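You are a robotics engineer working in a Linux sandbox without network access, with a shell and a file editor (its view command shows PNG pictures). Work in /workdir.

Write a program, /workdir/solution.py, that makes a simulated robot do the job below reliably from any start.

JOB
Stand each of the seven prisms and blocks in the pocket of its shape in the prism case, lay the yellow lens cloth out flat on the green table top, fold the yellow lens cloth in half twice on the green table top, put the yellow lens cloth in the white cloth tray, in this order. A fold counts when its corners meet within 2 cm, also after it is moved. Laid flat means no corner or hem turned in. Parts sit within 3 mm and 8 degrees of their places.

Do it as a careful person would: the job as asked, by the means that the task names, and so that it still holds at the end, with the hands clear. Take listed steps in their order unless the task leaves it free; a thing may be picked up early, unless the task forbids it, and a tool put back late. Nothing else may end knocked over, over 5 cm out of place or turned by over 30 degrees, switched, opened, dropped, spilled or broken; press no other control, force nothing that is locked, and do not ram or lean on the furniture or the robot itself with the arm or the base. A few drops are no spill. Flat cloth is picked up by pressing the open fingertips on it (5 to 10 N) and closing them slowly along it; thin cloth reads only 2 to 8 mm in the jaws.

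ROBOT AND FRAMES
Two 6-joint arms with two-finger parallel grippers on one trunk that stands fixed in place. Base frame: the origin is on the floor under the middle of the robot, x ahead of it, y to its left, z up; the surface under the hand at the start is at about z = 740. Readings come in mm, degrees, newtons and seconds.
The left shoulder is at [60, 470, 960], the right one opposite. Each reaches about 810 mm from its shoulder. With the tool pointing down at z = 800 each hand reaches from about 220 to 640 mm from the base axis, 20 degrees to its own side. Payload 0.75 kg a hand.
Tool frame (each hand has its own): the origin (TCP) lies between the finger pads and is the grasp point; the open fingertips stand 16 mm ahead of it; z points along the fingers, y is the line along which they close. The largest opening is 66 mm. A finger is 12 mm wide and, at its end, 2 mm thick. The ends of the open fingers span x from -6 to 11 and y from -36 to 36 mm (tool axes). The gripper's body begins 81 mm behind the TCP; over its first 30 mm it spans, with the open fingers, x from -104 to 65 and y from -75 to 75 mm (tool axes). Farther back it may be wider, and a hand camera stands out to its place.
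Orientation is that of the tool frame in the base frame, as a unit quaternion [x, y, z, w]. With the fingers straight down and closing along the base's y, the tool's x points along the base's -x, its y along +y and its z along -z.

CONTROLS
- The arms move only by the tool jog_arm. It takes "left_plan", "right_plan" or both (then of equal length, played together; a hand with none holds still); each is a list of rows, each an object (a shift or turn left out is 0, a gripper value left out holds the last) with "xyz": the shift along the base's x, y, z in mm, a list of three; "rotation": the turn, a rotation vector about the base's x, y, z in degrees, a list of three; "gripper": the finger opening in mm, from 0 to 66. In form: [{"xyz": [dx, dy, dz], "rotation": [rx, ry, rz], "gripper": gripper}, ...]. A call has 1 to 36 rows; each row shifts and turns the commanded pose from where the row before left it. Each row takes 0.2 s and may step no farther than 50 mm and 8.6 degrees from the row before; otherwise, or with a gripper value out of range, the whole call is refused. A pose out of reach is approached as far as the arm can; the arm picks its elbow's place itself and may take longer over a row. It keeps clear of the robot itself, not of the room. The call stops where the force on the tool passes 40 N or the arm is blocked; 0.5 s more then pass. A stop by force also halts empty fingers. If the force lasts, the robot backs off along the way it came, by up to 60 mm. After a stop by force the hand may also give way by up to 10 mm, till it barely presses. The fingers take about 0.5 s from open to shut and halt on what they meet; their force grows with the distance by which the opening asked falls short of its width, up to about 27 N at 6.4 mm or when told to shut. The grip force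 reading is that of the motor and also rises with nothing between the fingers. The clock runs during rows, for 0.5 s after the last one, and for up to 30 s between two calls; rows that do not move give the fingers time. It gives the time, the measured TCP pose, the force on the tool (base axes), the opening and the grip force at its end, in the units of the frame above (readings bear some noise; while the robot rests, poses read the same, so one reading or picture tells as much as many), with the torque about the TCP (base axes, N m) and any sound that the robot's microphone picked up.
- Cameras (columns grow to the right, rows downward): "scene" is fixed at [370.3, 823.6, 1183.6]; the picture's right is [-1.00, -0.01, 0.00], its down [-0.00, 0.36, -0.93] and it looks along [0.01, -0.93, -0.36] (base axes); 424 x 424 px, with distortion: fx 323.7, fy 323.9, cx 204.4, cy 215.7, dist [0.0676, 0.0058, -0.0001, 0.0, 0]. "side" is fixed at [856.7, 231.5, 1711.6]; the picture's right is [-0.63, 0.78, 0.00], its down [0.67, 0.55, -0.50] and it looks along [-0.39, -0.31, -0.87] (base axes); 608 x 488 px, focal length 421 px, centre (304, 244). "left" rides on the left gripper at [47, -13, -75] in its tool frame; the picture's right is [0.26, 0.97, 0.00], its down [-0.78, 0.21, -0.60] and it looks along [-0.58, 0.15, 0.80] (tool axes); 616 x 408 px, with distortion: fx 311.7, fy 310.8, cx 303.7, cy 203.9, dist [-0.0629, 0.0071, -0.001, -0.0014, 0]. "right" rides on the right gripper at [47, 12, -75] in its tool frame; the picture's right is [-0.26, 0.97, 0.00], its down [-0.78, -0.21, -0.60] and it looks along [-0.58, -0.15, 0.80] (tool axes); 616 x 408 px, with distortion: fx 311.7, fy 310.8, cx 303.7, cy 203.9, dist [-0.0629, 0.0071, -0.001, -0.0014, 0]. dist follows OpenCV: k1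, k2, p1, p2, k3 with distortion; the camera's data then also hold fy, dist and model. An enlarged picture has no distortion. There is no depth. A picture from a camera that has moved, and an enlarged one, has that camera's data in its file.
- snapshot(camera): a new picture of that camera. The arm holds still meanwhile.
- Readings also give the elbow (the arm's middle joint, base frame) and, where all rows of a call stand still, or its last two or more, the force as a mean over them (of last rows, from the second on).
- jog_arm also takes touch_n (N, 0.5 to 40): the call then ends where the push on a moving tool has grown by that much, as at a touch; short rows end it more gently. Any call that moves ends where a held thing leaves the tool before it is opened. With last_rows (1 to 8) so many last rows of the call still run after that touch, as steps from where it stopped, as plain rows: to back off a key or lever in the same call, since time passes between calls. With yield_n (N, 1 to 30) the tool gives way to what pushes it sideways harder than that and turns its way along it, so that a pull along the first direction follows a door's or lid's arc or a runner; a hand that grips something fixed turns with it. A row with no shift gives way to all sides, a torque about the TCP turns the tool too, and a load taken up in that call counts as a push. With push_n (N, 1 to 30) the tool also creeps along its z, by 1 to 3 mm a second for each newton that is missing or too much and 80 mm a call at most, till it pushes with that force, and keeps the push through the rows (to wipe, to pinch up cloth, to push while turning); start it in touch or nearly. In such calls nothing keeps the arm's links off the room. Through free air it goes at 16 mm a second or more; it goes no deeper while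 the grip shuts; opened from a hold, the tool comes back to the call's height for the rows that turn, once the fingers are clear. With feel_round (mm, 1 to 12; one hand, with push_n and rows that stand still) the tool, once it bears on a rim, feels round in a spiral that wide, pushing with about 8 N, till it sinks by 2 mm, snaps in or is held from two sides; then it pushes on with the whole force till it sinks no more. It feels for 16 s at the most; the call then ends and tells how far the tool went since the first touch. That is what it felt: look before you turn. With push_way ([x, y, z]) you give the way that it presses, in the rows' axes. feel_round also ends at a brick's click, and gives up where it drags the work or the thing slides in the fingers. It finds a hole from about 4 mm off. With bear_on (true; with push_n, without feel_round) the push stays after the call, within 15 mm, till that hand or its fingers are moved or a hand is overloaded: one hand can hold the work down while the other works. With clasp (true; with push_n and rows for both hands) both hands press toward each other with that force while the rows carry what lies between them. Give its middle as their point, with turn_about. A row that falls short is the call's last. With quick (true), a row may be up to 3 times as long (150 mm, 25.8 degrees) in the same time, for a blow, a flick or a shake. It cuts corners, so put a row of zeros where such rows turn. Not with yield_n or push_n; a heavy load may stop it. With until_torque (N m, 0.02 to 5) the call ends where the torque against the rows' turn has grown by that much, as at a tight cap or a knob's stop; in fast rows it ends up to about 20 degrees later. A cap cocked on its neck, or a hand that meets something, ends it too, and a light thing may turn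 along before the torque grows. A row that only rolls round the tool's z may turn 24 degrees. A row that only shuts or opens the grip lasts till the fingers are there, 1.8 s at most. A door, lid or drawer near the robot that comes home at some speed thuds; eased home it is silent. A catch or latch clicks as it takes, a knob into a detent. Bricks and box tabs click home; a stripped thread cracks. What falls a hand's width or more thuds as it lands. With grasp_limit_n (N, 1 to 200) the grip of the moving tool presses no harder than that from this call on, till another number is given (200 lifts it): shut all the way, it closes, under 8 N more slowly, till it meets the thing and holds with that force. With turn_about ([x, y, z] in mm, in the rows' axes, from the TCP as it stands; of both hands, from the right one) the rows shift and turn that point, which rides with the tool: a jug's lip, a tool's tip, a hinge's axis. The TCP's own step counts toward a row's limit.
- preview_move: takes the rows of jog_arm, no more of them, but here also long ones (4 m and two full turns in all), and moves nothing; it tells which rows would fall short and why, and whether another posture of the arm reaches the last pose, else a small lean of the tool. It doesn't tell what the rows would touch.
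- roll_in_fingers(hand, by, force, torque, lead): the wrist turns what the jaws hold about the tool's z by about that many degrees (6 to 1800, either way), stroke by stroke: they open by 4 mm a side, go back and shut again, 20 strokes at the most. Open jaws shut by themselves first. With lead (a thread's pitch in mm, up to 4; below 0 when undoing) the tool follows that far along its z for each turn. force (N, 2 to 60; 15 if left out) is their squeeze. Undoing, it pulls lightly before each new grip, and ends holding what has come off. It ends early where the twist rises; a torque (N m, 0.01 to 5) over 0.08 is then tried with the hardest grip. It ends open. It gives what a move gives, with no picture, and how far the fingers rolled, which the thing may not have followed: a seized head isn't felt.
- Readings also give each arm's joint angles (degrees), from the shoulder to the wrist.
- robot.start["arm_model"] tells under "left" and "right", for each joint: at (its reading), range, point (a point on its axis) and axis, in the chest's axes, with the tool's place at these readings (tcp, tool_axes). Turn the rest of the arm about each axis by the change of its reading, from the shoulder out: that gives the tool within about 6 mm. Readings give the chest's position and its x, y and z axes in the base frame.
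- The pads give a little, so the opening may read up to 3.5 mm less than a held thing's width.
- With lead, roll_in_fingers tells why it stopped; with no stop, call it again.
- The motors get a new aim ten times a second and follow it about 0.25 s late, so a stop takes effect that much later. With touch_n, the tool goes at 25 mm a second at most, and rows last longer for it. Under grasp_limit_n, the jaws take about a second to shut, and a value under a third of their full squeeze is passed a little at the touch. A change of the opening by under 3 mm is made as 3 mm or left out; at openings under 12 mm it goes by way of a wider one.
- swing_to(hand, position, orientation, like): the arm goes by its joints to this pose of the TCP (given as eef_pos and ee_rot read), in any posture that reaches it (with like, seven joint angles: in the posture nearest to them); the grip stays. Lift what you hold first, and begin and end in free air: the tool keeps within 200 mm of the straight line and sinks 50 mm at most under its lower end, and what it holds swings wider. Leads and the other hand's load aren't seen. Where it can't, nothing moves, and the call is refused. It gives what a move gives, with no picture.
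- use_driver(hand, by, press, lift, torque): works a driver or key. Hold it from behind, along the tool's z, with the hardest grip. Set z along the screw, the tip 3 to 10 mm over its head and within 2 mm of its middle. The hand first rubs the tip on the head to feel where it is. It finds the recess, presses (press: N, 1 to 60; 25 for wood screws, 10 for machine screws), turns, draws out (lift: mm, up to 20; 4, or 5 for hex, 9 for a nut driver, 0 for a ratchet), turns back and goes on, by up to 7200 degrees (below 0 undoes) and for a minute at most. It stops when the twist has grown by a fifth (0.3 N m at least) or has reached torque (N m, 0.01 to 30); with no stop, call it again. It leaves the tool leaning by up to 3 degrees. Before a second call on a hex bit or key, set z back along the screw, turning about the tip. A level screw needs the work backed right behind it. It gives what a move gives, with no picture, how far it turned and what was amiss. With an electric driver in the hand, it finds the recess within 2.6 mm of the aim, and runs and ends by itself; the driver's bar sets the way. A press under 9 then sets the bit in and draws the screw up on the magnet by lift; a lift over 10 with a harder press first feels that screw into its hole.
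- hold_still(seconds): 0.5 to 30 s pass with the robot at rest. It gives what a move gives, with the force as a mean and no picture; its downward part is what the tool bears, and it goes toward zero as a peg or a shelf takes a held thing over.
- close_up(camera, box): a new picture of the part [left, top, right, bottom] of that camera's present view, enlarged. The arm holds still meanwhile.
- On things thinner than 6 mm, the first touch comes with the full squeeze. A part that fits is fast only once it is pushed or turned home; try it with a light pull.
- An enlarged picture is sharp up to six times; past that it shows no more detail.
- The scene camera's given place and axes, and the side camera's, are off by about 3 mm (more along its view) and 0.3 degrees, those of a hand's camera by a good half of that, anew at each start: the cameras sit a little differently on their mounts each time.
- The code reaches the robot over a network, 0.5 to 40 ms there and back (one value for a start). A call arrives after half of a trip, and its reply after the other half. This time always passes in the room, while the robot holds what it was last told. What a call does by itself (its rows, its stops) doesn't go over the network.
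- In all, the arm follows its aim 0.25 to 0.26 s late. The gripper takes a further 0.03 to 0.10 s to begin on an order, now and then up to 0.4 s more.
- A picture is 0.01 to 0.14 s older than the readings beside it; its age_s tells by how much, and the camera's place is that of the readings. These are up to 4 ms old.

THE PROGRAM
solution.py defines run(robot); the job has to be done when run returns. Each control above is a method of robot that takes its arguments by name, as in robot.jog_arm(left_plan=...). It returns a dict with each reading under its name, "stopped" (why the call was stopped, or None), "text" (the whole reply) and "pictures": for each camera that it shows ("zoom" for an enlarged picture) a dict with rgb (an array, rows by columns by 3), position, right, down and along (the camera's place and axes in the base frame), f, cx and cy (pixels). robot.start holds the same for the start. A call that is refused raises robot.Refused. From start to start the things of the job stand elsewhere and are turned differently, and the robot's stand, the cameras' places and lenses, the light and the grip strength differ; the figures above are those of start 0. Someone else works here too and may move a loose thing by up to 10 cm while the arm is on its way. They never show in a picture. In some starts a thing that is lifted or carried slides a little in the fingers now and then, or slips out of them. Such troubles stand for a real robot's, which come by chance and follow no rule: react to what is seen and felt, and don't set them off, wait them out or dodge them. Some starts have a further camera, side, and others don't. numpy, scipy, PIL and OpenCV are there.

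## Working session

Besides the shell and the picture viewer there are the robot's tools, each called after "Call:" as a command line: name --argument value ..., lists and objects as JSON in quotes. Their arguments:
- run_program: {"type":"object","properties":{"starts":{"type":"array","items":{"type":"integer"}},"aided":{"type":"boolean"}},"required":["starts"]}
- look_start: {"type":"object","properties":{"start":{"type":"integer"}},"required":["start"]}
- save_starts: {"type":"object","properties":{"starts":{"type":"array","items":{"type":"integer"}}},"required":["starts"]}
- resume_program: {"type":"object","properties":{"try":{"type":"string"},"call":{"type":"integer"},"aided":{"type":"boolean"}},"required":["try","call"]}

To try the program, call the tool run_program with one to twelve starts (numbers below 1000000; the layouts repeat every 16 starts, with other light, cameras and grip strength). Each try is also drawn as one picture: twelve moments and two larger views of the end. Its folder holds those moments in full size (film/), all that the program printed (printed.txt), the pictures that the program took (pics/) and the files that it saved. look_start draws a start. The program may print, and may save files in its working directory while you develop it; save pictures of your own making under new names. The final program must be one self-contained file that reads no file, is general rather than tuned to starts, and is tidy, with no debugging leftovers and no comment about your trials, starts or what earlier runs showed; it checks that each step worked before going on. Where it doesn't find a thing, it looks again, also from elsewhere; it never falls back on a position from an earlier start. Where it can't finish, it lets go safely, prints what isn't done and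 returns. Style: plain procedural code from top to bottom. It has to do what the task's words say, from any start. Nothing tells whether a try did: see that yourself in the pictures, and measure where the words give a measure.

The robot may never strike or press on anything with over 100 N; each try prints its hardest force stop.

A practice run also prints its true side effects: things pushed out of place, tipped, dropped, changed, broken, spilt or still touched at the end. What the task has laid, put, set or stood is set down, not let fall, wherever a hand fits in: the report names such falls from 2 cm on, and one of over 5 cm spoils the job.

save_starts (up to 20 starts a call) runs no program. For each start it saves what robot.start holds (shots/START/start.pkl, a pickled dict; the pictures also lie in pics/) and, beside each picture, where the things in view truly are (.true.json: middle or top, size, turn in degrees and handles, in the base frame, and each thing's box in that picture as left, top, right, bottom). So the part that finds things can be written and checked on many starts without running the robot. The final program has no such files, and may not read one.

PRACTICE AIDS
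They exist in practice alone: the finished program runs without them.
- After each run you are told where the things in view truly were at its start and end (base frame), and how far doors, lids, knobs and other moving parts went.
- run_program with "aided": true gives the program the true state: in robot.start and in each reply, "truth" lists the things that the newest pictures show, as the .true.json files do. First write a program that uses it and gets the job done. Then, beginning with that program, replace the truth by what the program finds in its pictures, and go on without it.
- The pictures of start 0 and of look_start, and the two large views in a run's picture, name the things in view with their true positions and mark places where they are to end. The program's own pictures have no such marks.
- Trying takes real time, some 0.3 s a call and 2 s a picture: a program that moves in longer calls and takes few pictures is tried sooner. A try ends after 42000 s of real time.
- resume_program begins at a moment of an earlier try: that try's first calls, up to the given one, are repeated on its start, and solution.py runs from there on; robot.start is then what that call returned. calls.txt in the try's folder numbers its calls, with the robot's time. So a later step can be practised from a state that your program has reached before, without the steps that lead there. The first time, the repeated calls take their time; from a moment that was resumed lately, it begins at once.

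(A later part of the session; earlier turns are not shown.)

```bash
cd /workdir && for s in 63 66 68; do echo == $s; sed -n '/CHECKPOINT flat/,$p' runs/085_start$s/out.txt | grep -vE "inspect|CHECKPOINT|verdict" | sed -E "s/^\[([0-9]+) [0-9]+s\]/\1/; s/, 74[01]\]/]/g; s/ +/ /g" | cut -c1-190; done; cat dev/fl.py
```

```text
== 63
437 hem [np.float64(0.6421795024879763), np.float64(25.2456762850001)] [[565.0, -17.0], [284.0, -33.0], [293.0, -311.0], [577.0, -312.0]]
444 PINCH l hem 13 off 0 lean 15 ang 180 r 592 k2 d41 z7 open 2.10 touch [34. -5.] pin [ 33. -10.]
444 PINCH r hem 13 off 0 lean 0 ang 180 r 304 k3 d45 z14 open 2.50 touch [35. 1.] pin [35. 3.]
444 pinch () -> True open 2.1 2.5
444 grab () -> [34.6, -1.7, 0.0] open 2.1 2.5
448 displacement [-25.64 -2.27 -1.39] 58 85 3.38
448 true [[276, -273], [272, 15], [416, 4, 857], [420, -258, 869]]
451 displacement [-2. 0.05 -1.14] 40 85 2.34
451 true [[275, -274], [272, 14], [326, -4, 792], [327, -262, 803]]
457 probe down [[269, -271], [272, 15], [283, 3, 742], [277, -261, 753]] {'l': ([307, -30, 748], 2.1), 'r': ([300, -218, 747], 2.1)}
459 fold_once () -> True open 35.8 35.5
462 SEE area 0.46 [141. 277. 143. 301.] 5.25 ([[271, -274], [251, 13], [257, 8, 742], [276, -266, 742]], 0.51, 755.0)
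462 RES fold1 max 288 ['2/1: +6 -5 +1', '3/0: +5 +8 +1']
462 MEASURES [146. 281. 142. 300.] 7
469 probe ironed [[270, -270], [259, 17], [284, 14, 742], [276, -262, 742]] {'r': ([293, -16, 743], 64.1)}
476 probe ironed [[279, -266], [256, 18], [282, 17, 742], [284, -255]] {'r': ([313, -223, 744], 63.8)}
490 SEE area 0.46 [138. 276. 144. 303.] 5.03 ([[284, -263], [262, 22], [287, 22, 742], [289, -253, 742]], 0.5, 755.0)
490 RES creased1 max 286 ['2/1: +25 +0 +1', '3/0: +5 +10 +1']
490 MEASURES [146. 275. 142. 306.] 6
501 probe in [[287, -266], [262, 22], [287, 21, 742], [293, -257, 743]] {'r': ([393, -212, 771], 65.2)}
505 probe slid [[287, -265, 742], [262, 22], [288, 21, 742], [291, -255, 746]] {'r': ([351, -211, 770], 63.9)}
510 scooped [27.07 0.54 0. ] 2.10
512 probe shut [[286, -268, 745], [263, 19], [288, 18, 742], [295, -266, 750]] {'r': ([347, -226, 749], 2.1)}
515 displacement [ 4.09 -11.61 -6.89] 82 88 0.74
515 true [[282, -188, 848], [272, -112], [297, -114, 742], [308, -180, 865]]
518 probe up [[282, -188, 848], [272, -112], [297, -114, 742], [308, -180, 865]] {'r': ([341, -217, 853], 2.0)}
521 probe down [[273, -127, 750], [272, -112], [297, -114, 742], [295, -110, 754]] {'r': ([340, -141, 750], 2.0)}
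524 probe opened [[269, -130, 744], [272, -114], [297, -116, 742], [290, -111, 750]] {'r': ([340, -146, 749], 19.4)}
527 probe released [[267, -131], [271, -115], [296, -116, 742], [284, -110, 743]] {'r': ([339, -109, 805], 19.8)}
527 fold_again () -> True open 65.8 19.8
530 SEE area 0.23 [139. 136. 142. 135.] 7.99 ([[267, -131], [271, -115], [296, -116, 742], [284, -110, 743]], 0.27, 760.0)
530 RES fold2 max 33 ['1/0: +4 +16 +0', '2/0: +29 +15 +1', '2/1: +25 -1 +1', '3/0: +17 +21 +2', '3/1: +13 +5 +2', '3/2: -12 +6 +1']
530 MEASURES [149. 141. 147. 142.] 8
535 SEE area 0.23 [139. 133. 142. 137.] 7.58 ([[267, -131], [271, -115], [296, -116, 742], [284, -110, 743]], 0.27, 760.0)
535 RES creased2 max 33 ['1/0: +4 +16 +0', '2/0: +29 +15 +1', '2/1: +25 -1 +1', '3/0: +17 +21 +2', '3/1: +13 +5 +2', '3/2: -12 +6 +1']
535 MEASURES [149. 142. 145. 142.] 9
541 drag () -> None open 65.8 40.0
544 SEE area 0.23 [136. 136. 143. 138.] 8.49 ([[272, -62], [276, -47], [302, -48, 742], [289, -42, 743]], 0.27, 759.0)
544 RES creased2 max 33 ['1/0: +4 +15 +0', '2/0: +30 +14 +1', '2/1: +26 -1 +1', '3/0: +17 +20 +2', '3/1: +13 +5 +2', '3/2: -13 +6 +1']
544 MEASURES [151. 142. 145. 142.] 9
554 probe in [[277, -62, 755], [277, -48], [302, -49, 742], [290, -43, 748]] {'r': ([359, -140, 771], 65.3)}
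556 probe slid [[277, -62, 755], [277, -48], [302, -49, 742], [290, -43, 748]] {'r': ([359, -140, 771], 65.3)}
559 scooped [33.77 4.36 0. ] 6.60
561 probe shut [[271, -62], [275, -42], [300, -44, 742], [287, -40, 743]] {'r': ([351, -146, 747], 6.6)}
565 probe down [[314, -487, 745], [326, -464, 745], [350, -474, 746], [337, -467, 747]] {'r': ([382, -582, 750], 7.7)}
569 probe back [[314, -505, 745], [325, -483, 745], [349, -493, 746], [336, -485, 747]] {'r': ([383, -595, 749], 24.1)}
570 stow () -> True open 45.8 24.1
572 SEE area 0.24 [142. 151. 144. 143.] 10.99 ([[313, -505, 745], [325, -482, 745], [349, -492, 746], [336, -485, 747]], 0.27, 768.0)
572 RES stowed max 38 ['1/0: +12 +23 +0', '2/0: +36 +13 +1', '2/1: +24 -10 +1', '3/0: +23 +20 +2', '3/1: +11 -3 +2', '3/2: -13 +7 +1']
572 MEASURES [156. 149. 145. 142.] 12
572 FAILED None
579 push_tray () -> True open 65.8 60.0
581 tray [ 402. -442. 743.] -6.00 [ 8. -2. 0.]
581 pushed [ 8. -2. 0.]
581 RES end max 37 ['1/0: +11 +23 +0', '2/0: +35 +13 +1', '2/1: +24 -10 +1', '3/0: +22 +20 +2', '3/1: +11 -3 +2', '3/2: -13 +7 +1']
581 cpu 30.88
== 66
571 hem [np.float64(1.0151121733868487), np.float64(17.331173046855035)] [[575.0, -30.0], [292.0, -14.0], [281.0, -309.0], [574.0, -310.0]]
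579 EARLY 4.70 1.90
580 PINCH l hem 13 off 0 lean 15 ang 180 r 577 k1 d38 z0 open 1.90 touch [34. -4.] pin [ 34. -11.]
580 PINCH r hem 13 off 0 lean 15 ang 180 r 302 k0 d46 z0 open 1.90 touch [35. -1.] pin [35. 2.]
580 pinch () -> True open 1.9 1.9
580 grab () -> [34.6, -2.4, 0.0] open 1.9 1.9
584 displacement [-11.46 17.01 -3.66] 59 85 1.16
584 true [[465, -197, 879], [425, 30, 867], [299, 51], [279, -232]]
587 displacement [ 0.21 0.2 -0.15] 46 85 1.08
587 true [[390, -193, 816], [365, 40, 806], [293, 53], [278, -231]]
593 probe down [[338, -194, 761], [315, 44, 753], [290, 52], [276, -232]] {'l': ([326, 16, 748], 1.9), 'r': ([312, -190, 749], 1.9)}
595 fold_once () -> True open 35.6 35.6
598 SEE area 0.47 [135. 284. 144. 297.] 5.07 ([[280, -230, 744], [277, 58, 742], [268, 59], [265, -229]], 0.53, 754.0)
598 RES fold1 max 289 ['2/1: -9 +1 -1', '3/0: -15 +1 -3']
598 MEASURES [138. 294. 147. 299.] 4
605 probe ironed [[280, -231, 744], [270, 54], [265, 54], [265, -229]] {'r': ([308, 28, 743], 64.2)}
612 probe ironed [[289, -225], [269, 55, 742], [263, 55], [273, -224]] {'r': ([308, -190, 742], 63.5)}
626 SEE area 0.47 [129. 280. 145. 308.] 11.35 ([[290, -226, 743], [272, 58, 742], [266, 58], [275, -225]], 0.51, 754.0)
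626 RES creased1 max 285 ['2/1: -6 +0 -1', '3/0: -15 +1 -2']
626 MEASURES [141. 288. 147. 304.] 8
637 probe in [[295, -232, 743], [272, 55, 742], [267, 56], [279, -231]] {'r': ([391, -174, 769], 65.4)}
641 probe slid [[291, -229, 750], [273, 55, 742], [267, 55], [279, -230]] {'r': ([342, -178, 769], 64.2)}
646 scooped [27.74 2.34 0. ] 2.80
648 probe shut [[296, -227, 759], [273, 55, 742], [267, 55], [286, -231, 742]] {'r': ([339, -194, 744], 2.8)}
651 displacement [ -3.59 -14.85 -5.31] 80 87 2.42
651 true [[291, -204, 875], [270, -123, 742], [265, -123], [276, -228, 876]]
654 probe up [[291, -204, 875], [270, -123, 742], [265, -123], [276, -227, 876]] {'r': ([335, -221, 851], 1.9)}
657 probe down [[295, -115, 764], [270, -123, 742], [265, -123], [277, -120, 760]] {'r': ([332, -144, 752], 1.9)}
660 probe opened [[292, -111, 756], [268, -124, 742], [265, -124], [271, -120, 750]] {'r': ([333, -150, 748], 19.2)}
663 probe released [[288, -109, 745], [267, -125, 743], [264, -125], [269, -121, 751]] {'r': ([332, -112, 807], 19.5)}
663 fold_again () -> True open 65.7 19.5
666 SEE area 0.24 [139. 135. 144. 143.] 12.04 ([[288, -109, 745], [267, -125, 743], [264, -125], [269, -121, 751]], 0.26, 764.0)
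666 RES fold2 max 29 ['1/0: -21 -16 -2', '2/0: -24 -16 -4', '2/1: -3 +0 -2', '3/0: -19 -12 +6', '3/1: +2 +4 +8', '3/2: +5 +4 +10']
666 MEASURES [142. 150. 150. 145.] 10
671 SEE area 0.24 [137. 136. 144. 143.] 11.30 ([[288, -109, 745], [267, -125, 743], [264, -125], [269, -121, 751]], 0.26, 764.0)
671 RES creased2 max 29 ['1/0: -21 -16 -2', '2/0: -24 -16 -4', '2/1: -3 +0 -2', '3/0: -19 -12 +6', '3/1: +2 +4 +8', '3/2: +5 +4 +10']
671 MEASURES [141. 151. 150. 145.] 10
677 drag () -> None open 65.7 39.7
680 SEE area 0.24 [137. 137. 142. 146.] 11.03 ([[291, -13, 745], [272, -29, 742], [270, -29], [272, -25, 751]], 0.26, 761.0)
680 RES creased2 max 27 ['1/0: -19 -16 -3', '2/0: -21 -16 -4', '2/1: -2 +0 -1', '3/0: -19 -12 +6', '3/1: +0 +4 +9', '3/2: +2 +4 +10']
680 MEASURES [142. 154. 151. 143.] 12
690 probe in [[293, -15, 746], [274, -32, 742], [271, -32], [274, -28, 751]] {'r': ([348, -116, 770], 65.7)}
692 probe slid [[293, -15, 746], [274, -32, 742], [271, -32], [274, -28, 751]] {'r': ([348, -116, 770], 65.7)}
695 scooped [28.75 -3.98 0. ] 7.40
697 probe shut [[291, -17, 747], [273, -30, 742], [270, -30], [272, -31, 749]] {'r': ([354, -132, 746], 7.4)}
701 probe down [[304, -477, 750], [289, -486, 746], [289, -487, 745], [289, -497, 753]] {'r': ([393, -569, 748], 7.4)}
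705 probe back [[303, -474, 750], [288, -484, 746], [287, -484, 745], [290, -496, 755]] {'r': ([396, -583, 747], 23.6)}
706 stow () -> True open 45.6 23.6
708 SEE area 0.24 [141. 142. 145. 145.] 5.84 ([[303, -474, 750], [288, -484, 746], [287, -484, 745], [290, -496, 754]], 0.26, 766.0)
708 RES stowed max 26 ['1/0: -15 -10 -4', '2/0: -16 -10 -5', '2/1: -1 +0 -1', '3/0: -13 -22 +4', '3/1: +2 -12 +8', '3/2: +3 -12 +9']
708 MEASURES [144. 151. 148. 147.] 5
708 FAILED None
715 push_tray () -> True open 65.7 60.1
717 tray [ 368. -392. 743.] 12.00 [ 0. -6. 0.]
717 pushed [ 0. -6. 0.]
717 RES end max 26 ['1/0: -15 -9 -5', '2/0: -15 -10 -6', '2/1: +0 -1 -1', '3/0: -13 -22 +3', '3/1: +2 -13 +8', '3/2: +2 -12 +9']
717 cpu 38.47
== 68
468 hem [np.float64(2.6650202237964935), np.float64(15.860184172617652)] [[562.0, 51.0], [286.0, 24.0], [297.0, -260.0], [581.0, -235.0]]
476 PINCH l hem 13 off 0 lean 15 ang 180 r 541 k1 d38 z2 open 1.80 touch [36. -7.] pin [ 36. -12.]
476 PINCH r hem 13 off 0 lean 15 ang 180 r 344 k0 d45 z1 open 1.80 touch [34. -2.] pin [34. 3.]
476 pinch () -> True open 1.8 1.8
476 grab () -> [34.8, -4.7, 0.0] open 1.8 1.8
480 displacement [-1. 31.37 -8.55] 54 85 2.08
480 true [[436, -237, 869], [443, 37, 885], [326, 78, 751], [285, -200, 743]]
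483 displacement [ 1.61 1.99 -1.37] 40 85 3.62
483 true [[351, -218, 801], [390, 54, 814], [324, 79, 751], [287, -200, 743]]
488 probe down [[301, -205, 753], [348, 61, 767], [318, 81, 751], [285, -200, 744]] {'l': ([349, 21, 748], 1.8), 'r': ([313, -172, 748], 1.8)}
490 fold_once () -> True open 35.9 35.9
493 SEE area 0.45 [138. 286. 135. 292.] 6.81 ([[295, -206, 747], [325, 68, 749], [318, 81, 751], [285, -200, 743]], 0.51, 760.0)
493 RES fold1 max 288 ['2/1: -7 +13 +2', '3/0: -10 +6 -4']
493 MEASURES [138. 291. 142. 293.] 6
500 probe ironed [[294, -201, 747], [327, 74, 746], [330, 82, 749], [285, -196, 743]] {'r': ([349, 45, 746], 64.2)}
507 probe ironed [[295, -189], [326, 76, 746], [328, 82, 750], [288, -192]] {'r': ([327, -170, 742], 63.4)}
522 SEE area 0.45 [135. 279. 143. 291.] 6.25 ([[295, -192, 742], [331, 77, 747], [332, 83, 750], [288, -193, 743]], 0.5, 755.0)
522 RES creased1 max 280 ['2/1: +1 +6 +3', '3/0: -7 -1 +1']
522 MEASURES [140. 284. 143. 288.] 6
533 probe in [[299, -199, 745], [331, 77, 747], [332, 83, 750], [290, -198, 743]] {'r': ([402, -169, 770], 65.0)}
538 probe slid [[300, -199, 745], [331, 77, 747], [332, 83, 750], [297, -201, 742]] {'r': ([351, -160, 767], 62.9)}
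543 scooped [21.3 -2.32 0. ] 3.90
545 probe shut [[303, -213, 752], [332, 71, 746], [334, 79, 747], [299, -208, 743]] {'r': ([355, -185, 742], 3.9)}
548 displacement [ 3.7 -22.84 -0.65] 70 86 3.87
548 true [[334, -172, 862], [301, -120, 745], [304, -112, 747], [311, -178, 855]]
551 probe up [[333, -172, 862], [301, -120, 745], [304, -112, 747], [311, -178, 855]] {'r': ([345, -223, 850], 2.1)}
555 probe down [[340, -99, 755], [299, -121, 745], [302, -114, 747], [320, -118, 767]] {'r': ([367, -150, 749], 2.1)}
558 probe opened [[339, -99, 753], [299, -121, 745], [302, -114, 747], [318, -118, 766]] {'r': ([365, -155, 748], 19.5)}
561 probe released [[338, -97], [298, -121, 745], [301, -114, 747], [318, -110, 758]] {'r': ([372, -117, 801], 20.3)}
561 fold_again () -> True open 65.8 20.3
564 SEE area 0.23 [134. 129. 143. 134.] 24.46 ([[338, -97], [298, -121, 745], [301, -114, 747], [318, -110, 758]], 0.26, 766.0)
564 RES fold2 max 47 ['1/0: -40 -24 +4', '2/0: -37 -17 +6', '2/1: +3 +7 +2', '3/0: -20 -13 +17', '3/1: +20 +11 +13', '3/2: +17 +4 +11']
564 MEASURES [138. 161. 152. 141.] 19
564 FAILED the second fold
564 RES end max 47 ['1/0: -40 -24 +4', '2/0: -37 -17 +6', '2/1: +3 +7 +2', '3/0: -20 -13 +17', '3/1: +20 +11 +13', '3/2: +17 +4 +11']
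564 cpu 29.18
# fl.py run cols width [crop y0 y1 fractions]: film frames
exec(open('/workdir/dev/off.py').read())
import os; os.path.exists("/workdir/v/a.png") and os.remove("/workdir/v/a.png")
L=load(sys.argv[1]); ims=[]; a,b=(float(sys.argv[4]),float(sys.argv[5])) if len(sys.argv)>5 else (0,1)
for v in L['views']:
    if str(v['tag']).startswith('film:') and (len(sys.argv)<7 or int(sys.argv[6])<=v['n']<=int(sys.argv[7])):
        d=dec(v); im=d['rgb']; im=np.ascontiguousarray((im*170/np.percentile(im,85)).clip(0,255).astype(np.uint8))
        for k,p in enumerate(v['truth']['yellow lens cloth']['own_corners']):
            u=project(d,np.array(p,float))
            if np.abs(u).max()<3000: cv2.circle(im,(int(u[0]),int(u[1])),2,(255,0,0),-1)
        im=np.ascontiguousarray(im[int(a*len(im)):int(b*len(im))]); cv2.putText(im,'%d %s'%(v['n'],v['tag'][5:]),(3,20),0,.7,(255,0,255),2); ims.append(im)
show(ims,int(sys.argv[2]),int(sys.argv[3]))
```

```bash
cd /workdir && python3 dev/fl.py 085_start68 5 380
```

```text
(no output)
```

View /workdir/v/a.png

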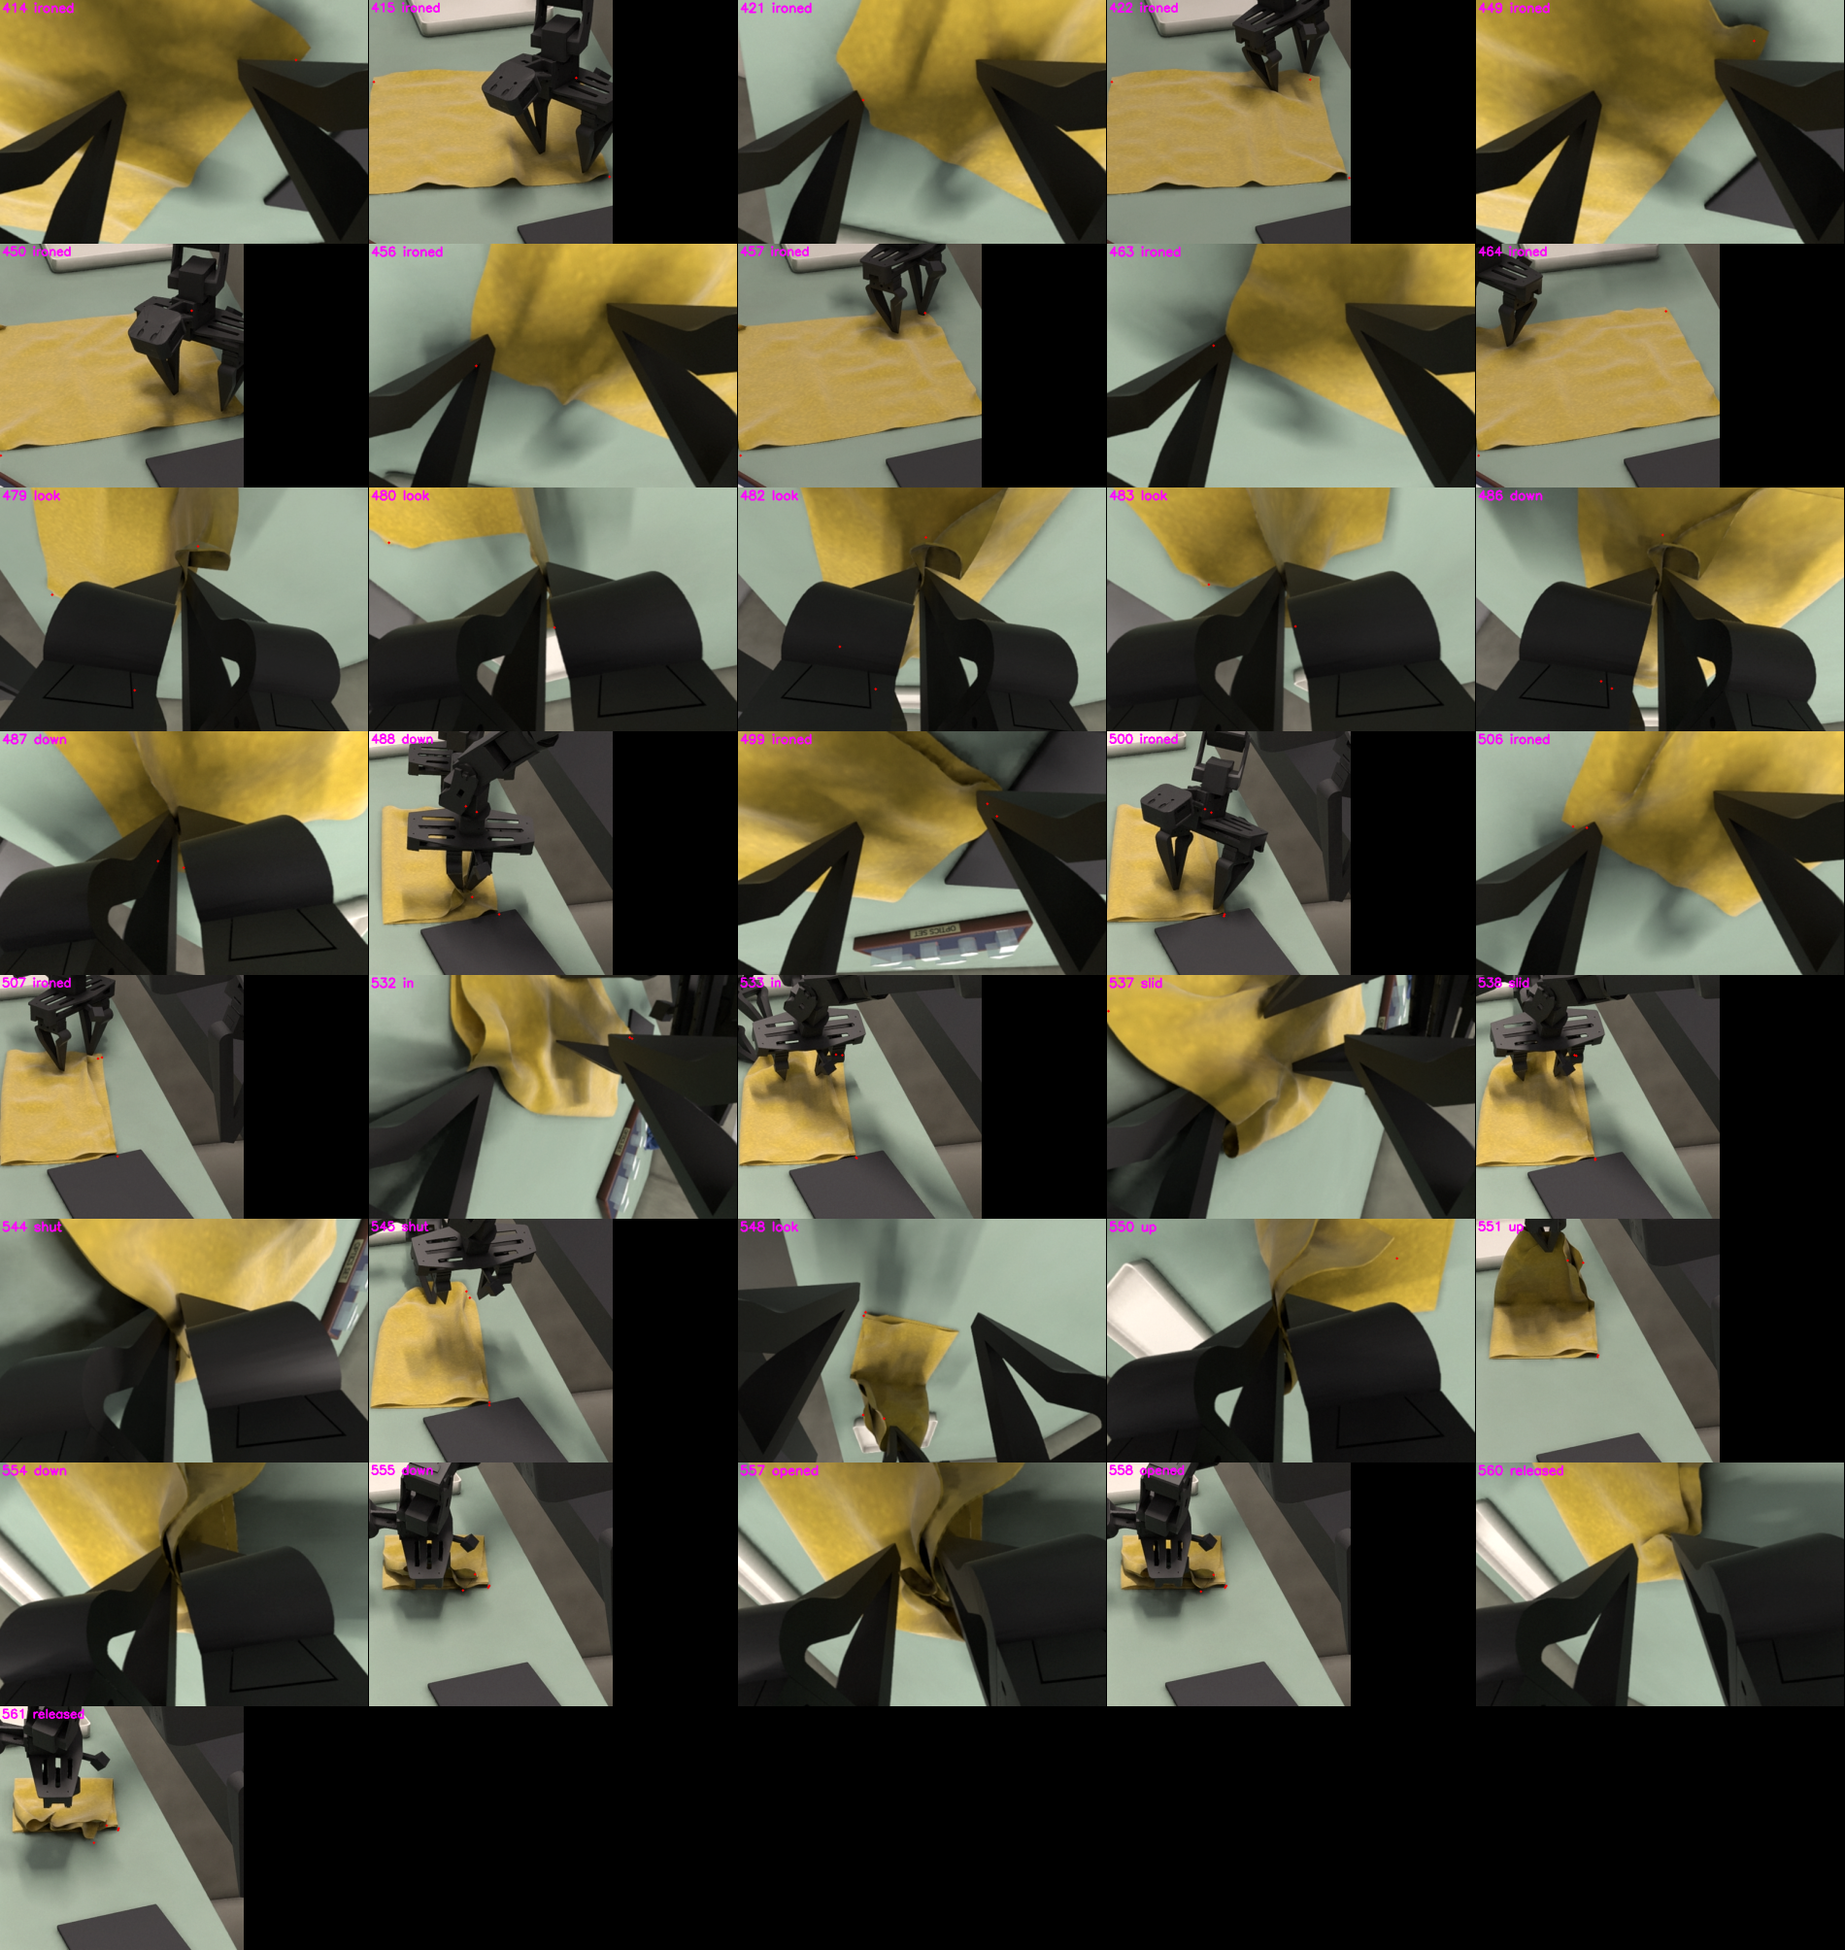

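```bash
cd /workdir && ls dev; grep -l -i "pleat\|middle" dev/e*.py; ls runs | sed 's/_.*//' | uniq -c | awk '{printf "%s:%s ",$2,$1}'; ls; cat notes* 2>/dev/null | head -50
```

```text
_b42.py
_b50.py
_b57f.py
_b57s.py
_b58.py
_b59.py
_b61.py
_b64.py
_b65.py
_b69.py
_b73.py
_b77.py
_blob.py
_p.py
_t.py
blob.py
blobs.py
cal.pkl
casefit.py
cc.py
cf.py
cj.py
cl.py
cv.py
e1.py
e10.py
e11.py
e12.py
e13.py
e2.py
e20.py
e21.py
e22.py
e23.py
e26.py
e27.py
e28.py
e29.py
e3.py
e30.py
e31.py
e32.py
e33.py
e34.py
e35.py
e4.py
e40.py
e41.py
e42.py
e43.py
e44.py
e45.py
e46.py
e47.py
e48.py
e49.py
e5.py
e50.py
e51.py
e52.py
e53.py
e54.py
e55.py
e56.py
e57.py
e58.py
e59.py
e6.py
e60.py
e61.py
e62.py
e63.py
e64.py
e65.py
e66.py
e67.py
e68.py
e69.py
e7.py
e70.py
e8.py
e9.py
fine.py
fine2.py
fine3.py
fl.py
fric.py
fric2.py
fric3.py
fric4.py
full.py
hooks.py
hv.py
kin.py
l2.sh
last.py
lg.sh
lib0.py
lib1.py
lr.py
map.py
mid.py
mk.sh
off.py
ov.py
pick.py
pin.py
pl.py
rect.py
rs.sh
rv.py
sheet.py
st.py
sum.sh
sv.py
t1.py
t10.py
t11.py
t12.py
t13.py
t14.py
t15.py
t16.py
t2.py
t3.py
t4.py
t5.py
t6.py
t7.py
t8.py
t9.py
top.py
top2.py
tr_prism.py
trace.py
dev/e12.py
dev/e32.py
dev/e42.py
dev/e44.py
dev/e49.py
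dev/e61.py
002:1 003:3 004:1 005:1 006:2 007:6 008:2 009:1 010:1 011:1 012:2 013:4 014:1 015:1 016:1 017:4 018:4 019:1 020:3 021:3 022:1 023:1 024:1 025:3 026:1 027:4 028:1 029:1 030:1 031:1 032:1 033:1 034:1 035:1 036:1 037:1 038:1 039:1 040:1 041:1 042:12 043:1 044:1 045:1 046:1 047:1 048:1 049:1 050:1 051:1 052:1 053:1 054:1 055:1 056:1 057:1 058:1 059:1 060:1 061:1 062:1 063:1 064:1 065:1 066:1 067:1 068:1 069:1 070:1 071:1 072:1 073:1 074:1 075:1 076:1 077:12 078:1 079:1 080:1 081:1 082:1 083:1 084:1 085:12 NOTES.md
__pycache__
dev
pics
runs
shots
solution.py
src
src_old
start0
v
```

```bash
cd /workdir; for e in 42 44 49 61; do echo "--- $e"; cut -c1-170 dev/e$e.py | head -22; done; which gcc cc g++ clang; nproc; python3 -c "import numba" 2>&1 | tail -1
```

```text
--- 42
def main(robot):
    resume(robot); place=world['place']; ex,ey=place[1][:,0],place[1][:,1]
    out=heading(ex); q=quadrangle(see_cloth(),out); log('QUAD',sides(q)); T=TC()
    top=list(np.argsort(T[:,1])[:2])
    # fold 1 by the near and far middles; the hands end at the right, the right half on top
    r=take(dict(left=on_side(q,1),right=on_side(q,3)),dict(left='pleat',right='pleat')); probe('pinched',HANDS)
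    end=np.array([425.,-95,740]); r=r and lay_down(end,ey,out+180,140.,0.,1.)
    q=finish('fold1',out,end+70*ey)
    true_drag(('right','left'),ex,ey,top); q=finish('drag',out,end+70*ey)
    C=[dict(at=p,inward=out+a,angle=90.) for p,a in zip(q,(225,315,45,135))]
    SPRING['scrape']=8.
    r=fold_over(dict(left=C[1],right=C[2]),dict(left=C[0],right=C[3]),dict(left='scrape',right='scrape')); q=finish('fold2',out,end+70*ey+70*ex)
    spine_carry(['right'],1,np.array([400.,-60,740]),ex,'carry1')
    spine_carry(['left','right'],1,np.array([400.,-20,740]),ex,'carry2')
    spine_carry(['right'],1,np.array([400.,-60,740]),ex,'carry3')
def run(robot): dev_run(robot,main)
--- 44
def main(robot):
    resume(robot); ex,ey=np.eye(3)[:2]; q=quadrangle(see_cloth(),0.)
    FILM[0]=box_corners([420,20,810],[175,50,70])
    if not take(dict(left=on_side(q,0),right=on_side(q,2)),dict(left='pleat',right='pleat')): return
    film('pinched'); top=top_ids(180.,ey); log('top',top)
    end=np.array([425.,-95,740])
    if not lay_filmed(end,ey,180.,140.,1.,(2,7,9,11)): return
    q=finish('fold1',0.,end+70*ey); film('fold1')
    true_drag(('right','left'),ex,ey,top,8.); q=finish('drag',0.,end+70*ey); film('drag')
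    a,b=on_side(q,0),on_side(q,2); a['at']=a['at']-7*bearing(a['inward'])[:2]; a['fixed']=True
    global sharpened
    sharpened=lambda c,v:c
    if not take(dict(left=a,right=b),dict(left='pleat',right='pleat')): return
    probe('pinched',HANDS); film('pinched2'); end=lifted(q.mean(0),TABLE_Z)-50*ex
    if not lay_filmed(end,ex,90.,140.,1.,(1,2,7,9,11)): return
    q=finish('fold2',0.,end+70*ex); film('fold2')
    spine_carry(['right'],1,np.array([380.,-60,740]),ex,'carry1'); film('carry1')
def run(robot): dev_run(robot,main)
--- 49
def main(robot):
    resume(robot); ex,ey=np.eye(3)[:2]; q=quadrangle(see_cloth(),0.); mid=q.mean(0); along=heading(q[0]+q[1]-q[2]-q[3]); log(q.round().tolist())
    FILM[0]=box_corners([400,-30,820],[120,50,85])
    for k in range(3):
        if not grab(dict(right=dict(at=mid,inward=along,angle=180.,square=True,inside=True)),dict(right='pleat')): return
        shots('pinched',('scene','right'))
        if opening('right')>2.4: break
        release(['right'],44.)
    log('true centre',TC().mean(0))
    out=bearing(0.)
    if not hang_and_lay(['right'],np.array([330.,-50,740]),out,-90.,125.): return
    set_grips(dict(right=30.),4); lift_off(['right'],40.); q=finish('fold2',0.,np.array([400.,-50,740])); shots('end',('scene',))
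def run(robot): dev_run(robot,main)
--- 61
def main(robot):
    resume(robot); o,q=see_quadrangle(); pleat_stow(q,2,.4,30.)
2
ModuleNotFoundError: No module named 'numba'which: no gcc in (/usr/local/sbin:/usr/local/bin:/usr/sbin:/usr/bin:/sbin:/bin)
which: no cc in (/usr/local/sbin:/usr/local/bin:/usr/sbin:/usr/bin:/sbin:/bin)
which: no g++ in (/usr/local/sbin:/usr/local/bin:/usr/sbin:/usr/bin:/sbin:/bin)
which: no clang in (/usr/local/sbin:/usr/local/bin:/usr/sbin:/usr/bin:/sbin:/bin)
```

```bash
cd /workdir && for r in runs/04[3-9]* runs/05* runs/06* runs/07[0-6]*; do echo "== ${r#runs/}"; grep -E "RES |PINCH" $r/out.txt | sed -E "s/^\[([0-9]+) [0-9]+s\]//; s/RES //; s/'//g; s/ off .* open/ o/; s/ touch.*//; s/ pin.*//; s/PINCH //; s/ +/ /g" | cut -c1-70 | tr '\n' ';' | cut -c1-520; echo; done
```

```text
== 043_start37
 l pleat 13 o 1.90; r pleat 13 o 1.90; fold1 max 294 plan 294 [2/1: +13 +5 +1, 3/0: +35 +8 +7]; l scrape 15 o 3.40; r scrape 15 o 2.10; fold2 max 232 plan 231 [2/1: -24 +44 +0, 3/0: -8 +36 -11];

== 044_start43
 l pleat 13 o 2.10; r pleat 13 o 2.10; fold1 max 306 plan 306 [2/1: -24 +12 +0, 3/0: -7 +11 -5]; l scrape 15 o 1.70; r scrape 15 o 3.60; fold2 max 203 plan 203 [];

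== 045_start37
 fold1 max 413 plan 413 []; drag max 413 plan 413 []; l scrape 11 o 1.50; r scrape 11 o 0.00; r scrape 15 o 1.90; fold2 max 287 plan 287 [2/1: +49 +19 +2, 3/0: +59 +5 -14]; r spine 13 o 2.70;; carry1 max 214 plan 214 [2/1: +54 -24 -13, 3/0: +73 -7 -8]; l spine 13 o 2.30; r spine 13 o 2.70;; carry2 max 206 plan 206 [3/0: +63 -2 -6]; r spine 13 o 5.00;; carry3 max 213 plan 213 [3/0: +24 +49 -20];

== 046_start37
 l scrape 11 o 0.00; r scrape 11 o 1.70; l scrape 15 o 2.10;

== 047_start37
 l pleat 13 o 1.90; r pleat 13 o 1.90; fold1 max 286 plan 286 [2/1: -2 +3 +5, 3/0: +17 +45 +2]; drag max 287 plan 287 [2/1: -3 +1 +6, 3/0: +2 +45 +5]; l pleat 13 o 2.90; r pleat 13 o 1.90; fold2 max 104 plan 104 [1/0: -59 +22 -1, 2/1: +9 +69 +1, 3/2: +42 +3 ; r spine 13 o 3.10;; carry1 max 168 plan 168 [2/1: -36 +61 +6, 3/2: +33 +22 -6];

== 048_start37
 l nip 9 o 1.90; r nip 9 o 1.50; fold1 max 297 plan 297 [2/1: -7 -14 +3, 3/0: -16 +12 +11];

== 049_start37
 l nip 9 o 1.50; r nip 9 o 1.50;

== 050_start37
 l nip 9 o 1.70; r nip 9 o 1.90; released max 292 plan 292 [2/1: -3 +11 +2, 3/0: +4 -10 +10]; smoothed max 288 plan 288 [2/1: -7 +8 +5, 3/0: +1 -9 +9]; fold1 max 288 plan 288 [2/1: +7 -8 +5, 3/0: -1 +9 +9]; l scrape 11 o 1.30; r scrape 11 o 1.90; released max 150 plan 150 [3/2: -22 +32 -11]; smoothed max 156 plan 156 [3/2: -19 +28 -8]; fold2 max 156 plan 156 [3/2: -19 +28 -8];

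== 051_start37
 before max 288 plan 288 [2/1: +7 -8 +5, 3/0: -1 +9 +9]; l tuck 38 o 0.00; r scrape 17 o 2.10; l tuck 44 o 2.70; after max 261 plan 261 [2/1: +7 -13 +1, 3/0: +3 +1 +14]; before max 261 plan 261 [2/1: +7 -13 +1, 3/0: +3 +1 +14]; l scrape 17 o 2.50; r tuck 38 o 1.70; after max 269 plan 269 [2/1: -3 -19 +1, 3/0: -42 +5 +7];

== 052_start37
 l nip 9 o 1.70; r nip 9 o 1.70; released max 291 plan 291 [2/1: +1 +11 +12, 3/0: +3 -13 +11]; fold1 max 291 plan 291 [2/1: -1 -11 +12, 3/0: -3 +13 +11]; l scrape 17 o 1.50; r scrape 17 o 2.10;

== 053_start37

== 054_start37

== 055_start37
 off max 282 plan 281 [2/1: +7 -8 +5, 3/0: +2 +0 +20]; off max 284 plan 284 [2/1: +5 -6 +4, 3/0: +1 +1 +18]; off max 253 plan 253 [2/1: +5 -3 +0, 3/0: -1 -2 +9];

== 056_start37
 r 1 13 o 2.10; l 1 13 o 1.70; released max 288 plan 288 [2/1: +11 +1 +1, 3/0: +3 -16 +5]; fold1 max 288 plan 288 [2/1: -11 -1 +1, 3/0: -2 +16 +5]; l 2 16 o 3.40; r 2 16 o 4.40; released max 64 plan 64 [1/0: -29 +10 -1, 2/0: +6 -44 +3, 2/1: +35 -5; fold2 max 64 plan 64 [1/0: -30 +1 -1, 2/0: +18 -41 +3, 2/1: +49 -42 +; r 4 16 o 2.50;; hanging max 82 plan 81 [1/0: -6 -15 -37, 2/0: -68 -9 -13, 2/1: -63 +6; down max 76 plan 76 [1/0: +20 -13 +0, 2/0: -12 +56 +2, 2/1: -32 +69 +; released max 75 plan 75 [1/0: +20 -12 +0, 

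== 057_start37
 r pleat 0 o 1.90; r pleat 0 o 2.30; r pleat 0 o 2.70; step max 188 plan 188 [2/1: +15 -25 +3, 3/0: -1 +22 +8]; step max 55 plan 37 [1/0: +6 +5 +29, 2/0: +12 -24 +48, 2/1: +6 -29 +1; step max 56 plan 55 [1/0: +34 -14 +8, 2/0: +15 -53 +10, 2/1: -19 -39 ; step max 66 plan 64 [1/0: +9 -24 +16, 2/0: -4 -64 +15, 2/1: -13 -40 -; step max 54 plan 54 [1/0: -22 +4 +3, 2/0: -47 -27 +0, 2/1: -25 -31 -3; fold2 max 52 plan 52 [1/0: -21 +5 +3, 2/0: -45 -26 +0, 2/1: -24 -31 -;

== 058_start37
 r 2 16 o 3.40; opened max 111 plan 110 [2/1: -6 -5 +4, 3/0: +10 -3 +21]; away max 111 plan 110 [2/1: -6 -5 +4, 3/0: +10 -3 +21]; end max 110 plan 110 [2/1: -6 -5 +4, 3/0: +10 -2 +21];

== 059_start37
 r 2 16 o 4.20;

== 060_start37

== 061_start37
 r 2 16 o 2.50; opened max 76 plan 75 [1/0: -63 -42 +13, 2/0: -2 -21 +37, 2/1: +61 +2; away max 93 plan 91 [1/0: -55 -51 +18, 2/0: +36 -40 +0, 3/0: -9 -2 +8; end max 93 plan 91 [1/0: -53 -53 +18, 2/0: +37 -39 +0, 3/0: -9 -2 +8,;

== 062_start37

== 063_start37
 r 2 14 o 3.40; released max 107 plan 107 [1/0: -65 -14 -1, 3/0: -33 -13 +7, 3/1: +32; creased max 107 plan 107 [1/0: -60 -21 -1, 3/0: -30 -15 +8, 3/1: +30 ;

== 064_start37
 swept max 23 plan 23 [1/0: +20 +9 -2, 2/0: +16 +5 +0, 2/1: -4 -4 +2, ; end max 23 plan 23 [1/0: +19 +9 -2, 2/0: +16 +5 +0, 2/1: -3 -4 +2, 3/;

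== 065_start37
 dragged max 23 plan 23 [1/0: -19 -9 -1, 2/0: -16 -4 +1, 2/1: +3 +5 +2; seen max 25 plan 25 [1/0: -19 -11 -2, 2/0: -15 -7 +0, 2/1: +4 +4 +2, ; r 2 14 o 8.80;; step max 49 plan 49 [1/0: -47 -12 -1, 2/0: -44 -8 +0, 2/1: +3 +4 +1, ; step max 56 plan 53 [1/0: -50 -18 -19, 2/0: -47 -14 -17, 2/1: +3 +4 +; step max 56 plan 53 [1/0: -51 -16 +15, 2/0: -50 -14 +14, 2/1: +1 +2 -; step max 61 plan 61 [1/0: -59 -16 +0, 2/0: -57 -14 +1, 2/1: +2 +2 +1,; released max 61 plan 61 [1/0: -59 -16 +0, 2/0: -57 -14 +1, 2/1: +2 +2;

== 066_start37
 l 4 19 o 3.10;; hanging max 73 plan 70 [1/0: -64 -29 -20, 2/0: -33 -11 +12, 2/1: +31 ; down max 37 plan 29 [1/0: -19 -22 -23, 2/0: -7 -18 +6, 2/1: +12 +4 +2; released max 22 plan 21 [1/0: -10 -19 -4, 2/0: -10 -18 +2, 2/1: +0 +1; end max 22 plan 21 [1/0: -10 -19 -4, 2/0: -10 -18 +2, 2/1: +0 +1 +6, ; l 4 19 o 3.10;; hanging max 69 plan 67 [1/0: -33 -58 -17, 2/0: -24 -45 +0, 2/1: +9 +1; down max 55 plan 47 [1/0: -27 -38 -30, 2/0: -20 -38 -4, 2/1: +7 +0 +2; released max 20 plan 20 [1/0: -3 -13 -1, 2/0: -6 -19 +0, 2/1:

== 067_start37
 l 4 22 o 2.90;; hanging max 41 plan 30 [1/0: +7 -16 -30, 2/0: +5 -8 -16, 2/1: -2 +8 +; down max 41 plan 30 [1/0: +7 -14 -31, 2/0: +5 -8 -17, 2/1: -2 +6 +14,; released max 32 plan 30 [1/0: +8 -28 -13, 2/0: -2 -22 -11, 2/1: -11 +; l 4 22 o 3.10;; hanging max 54 plan 34 [1/0: +5 -33 -42, 2/0: +4 -32 -38, 2/1: -1 +1 ; down max 54 plan 32 [1/0: +6 -32 -43, 2/0: +4 -31 -39, 2/1: -2 +1 +4,; released max 45 plan 43 [1/0: +33 -28 -12, 2/0: -2 -30 -12, 2/1: -35 ; l 4 22 o 3.40;; hanging max 60 plan 43 [1/0: +12 -28 -44, 2/0

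== 068_start37
 l 1 13 o 1.90; opened max 292 plan 292 []; away max 292 plan 292 []; swept max 289 plan 289 [];

== 069_start37
 l 1 13 o 2.10; r 1 13 o 1.90; fold1 max 288 [2/1: -10 +10 -1, 3/0: -4 +3 -1]; MEASU[140. 294. 145. 290.] 4; creased1 max 290 [2/1: -10 +10 -1, 3/0: -4 +4 +0]; MEASU[143. 293. 144. 287.] 5; l 2 14 o 3.40; fold2 max 30 [1/0: -8 +17 +4, 2/0: -14 +25 +8, 2/1: -6 +8 +4, 3/0: -5; MEASU[142. 154. 156. 144.] 11; creased2 max 25 [1/0: -6 +16 +3, 2/0: -9 +22 +8, 2/1: -3 +6 +5, 3/0: ; MEASU[145. 153. 149. 146.] 8; r 4 16 o 3.40; stowed max 44 [1/0: -14 +14 -6, 2/0: -17 +23 -2, 2/1: -3 +9 +4, 3/0: ; MEASU[145. 151. 145. 138.]

== 070_start37
; lifted max 52 [1/0: -7 +15 +4, 2/0: +43 +25 +15, 2/1: +50 +10 +11, 3/; over max 159 [1/0: -27 -1 +7, 3/0: -4 +14 -1, 3/1: +23 +15 -8]; down max 207 [1/0: -26 +4 +17, 3/0: -5 +19 +0, 3/1: +21 +15 -17]; opened max 212 [1/0: -26 -14 +19, 3/0: -5 +19 +0, 3/1: +21 +33 -19]; released max 212 [1/0: -26 -14 +19, 3/0: -5 +19 +0, 3/1: +21 +33 -19];

== 071_start37
 r 1 13 o 1.90; l 1 13 o 2.10; fold1 max 292 [2/1: -3 -10 +1, 3/0: -12 +7 +4]; MEASU[142. 293. 143. 294.] 6; creased1 max 291 [2/1: -3 -10 +1, 3/0: -12 +8 +4]; MEASU[144. 289. 142. 292.] 4; r 2 14 o 3.10; fold2 max 34 [1/0: +3 -27 -2, 2/0: +2 -34 -1, 2/1: -1 -7 +1, 3/0: -2 ; MEASU[146. 159. 149. 155.] 4; creased2 max 34 [1/0: +4 -27 -2, 2/0: +3 -34 -1, 2/1: -1 -7 +1, 3/0: ; MEASU[148. 156. 148. 156.] 5; creased2 max 35 [1/0: +4 -27 -2, 2/0: +3 -35 -1, 2/1: -1 -8 +1, 3/0: ; MEASU[147. 156. 148. 155.] 4; r 4 19 o 4.4

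== 072_start37
 flat max 413 []; r 1 13 o 2.10; l 1 13 o 1.90; fold1 max 283 [2/1: +12 +5 +10, 3/0: -18 +6 +4]; MEASU[133. 292. 141. 294.] 8; creased1 max 286 [2/1: +13 +6 +9, 3/0: -13 +9 +5]; MEASU[143. 288. 143. 295.] 14; r 2 14 o 2.50; fold2 max 67 [1/0: -50 +37 +26, 2/0: -46 +11 +32, 2/1: +4 -26 +6, 3/0; MEASU[146. 143. 140. 139.] 4; creased2 max 67 [1/0: -50 +35 +27, 2/0: -49 +10 +32, 2/1: +1 -25 +5, ; MEASU[142. 142. 142. 142.] 6; r 4 19 o 5.00; stowed max 66 [1/0: -30 +49 +32, 2/0: -21 +42 +30, 2/1: +9 -7 -2, 3/0; MEASU[15

== 073_start37
 flat max 413 []; r 1 13 o 1.90; l 1 13 o 1.90; fold1 max 291 [2/1: -3 -9 +1, 3/0: -14 +9 +4]; MEASU[144. 292. 142. 293.] 5; creased1 max 293 [2/1: -3 -9 +1, 3/0: -14 +10 +5]; MEASU[144. 286. 143. 298.] 6; r 2 14 o 3.60; fold2 max 18 [1/0: +0 -6 -14, 2/0: -2 -13 -13, 2/1: -2 -7 +1, 3/0: -6; MEASU[150. 143. 150. 145.] 5; creased2 max 18 [1/0: +1 -4 -14, 2/0: -1 -12 -13, 2/1: -2 -8 +1, 3/0:; MEASU[151. 143. 148. 148.] 5; creased2 max 17 [1/0: +0 -3 -14, 2/0: -2 -11 -13, 2/1: -2 -8 +1, 3/0:; MEASU[151. 145. 146. 148.]

== 074_start37
 creased2 max 18 [1/0: +1 -4 -14, 2/0: -1 -12 -13, 2/1: -2 -8 +1, 3/0:; MEASU[152. 143. 148. 147.] 5; creased2 max 18 [1/0: +0 -4 -15, 2/0: -1 -12 -14, 2/1: -1 -8 +1, 3/0:; MEASU[150. 144. 147. 149.] 6; r 4 19 o 2.70; stowed max 24 [1/0: -5 +4 -11, 2/0: -18 +15 -3, 2/1: -13 +11 +8, 3/0:; MEASU[136. 147. 150. 143.] 10; end max 24 [1/0: -4 +3 -11, 2/0: -18 +15 -3, 2/1: -14 +12 +8, 3/0: -1;

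== 075_start37
 before max 18 [1/0: +1 -4 -14, 2/0: -1 -12 -13, 2/1: -2 -8 +1, 3/0: -;

== 076_start37
 creased2 max 18 [1/0: +1 -4 -14, 2/0: -1 -12 -13, 2/1: -2 -8 +1, 3/0:; MEASU[152. 143. 148. 147.] 5; stowed max 8 [1/0: -2 -3 -2, 2/0: -3 -4 -1, 2/1: -1 -1 +1, 3/0: -6 +3; MEASU[145. 142. 142. 144.] 3; dab max 8 [1/0: -2 -4 -2, 2/0: -3 -5 -1, 2/1: -1 -1 +1, 3/0: -6 +2 -2; dab max 7 [1/0: -1 -4 -2, 2/0: -2 -4 -1, 2/1: -1 +0 +1, 3/0: -5 +2 -2; end max 7 [1/0: -1 -4 -2, 2/0: -2 -4 -1, 2/1: -1 +0 +1, 3/0: -5 +2 -2;
```

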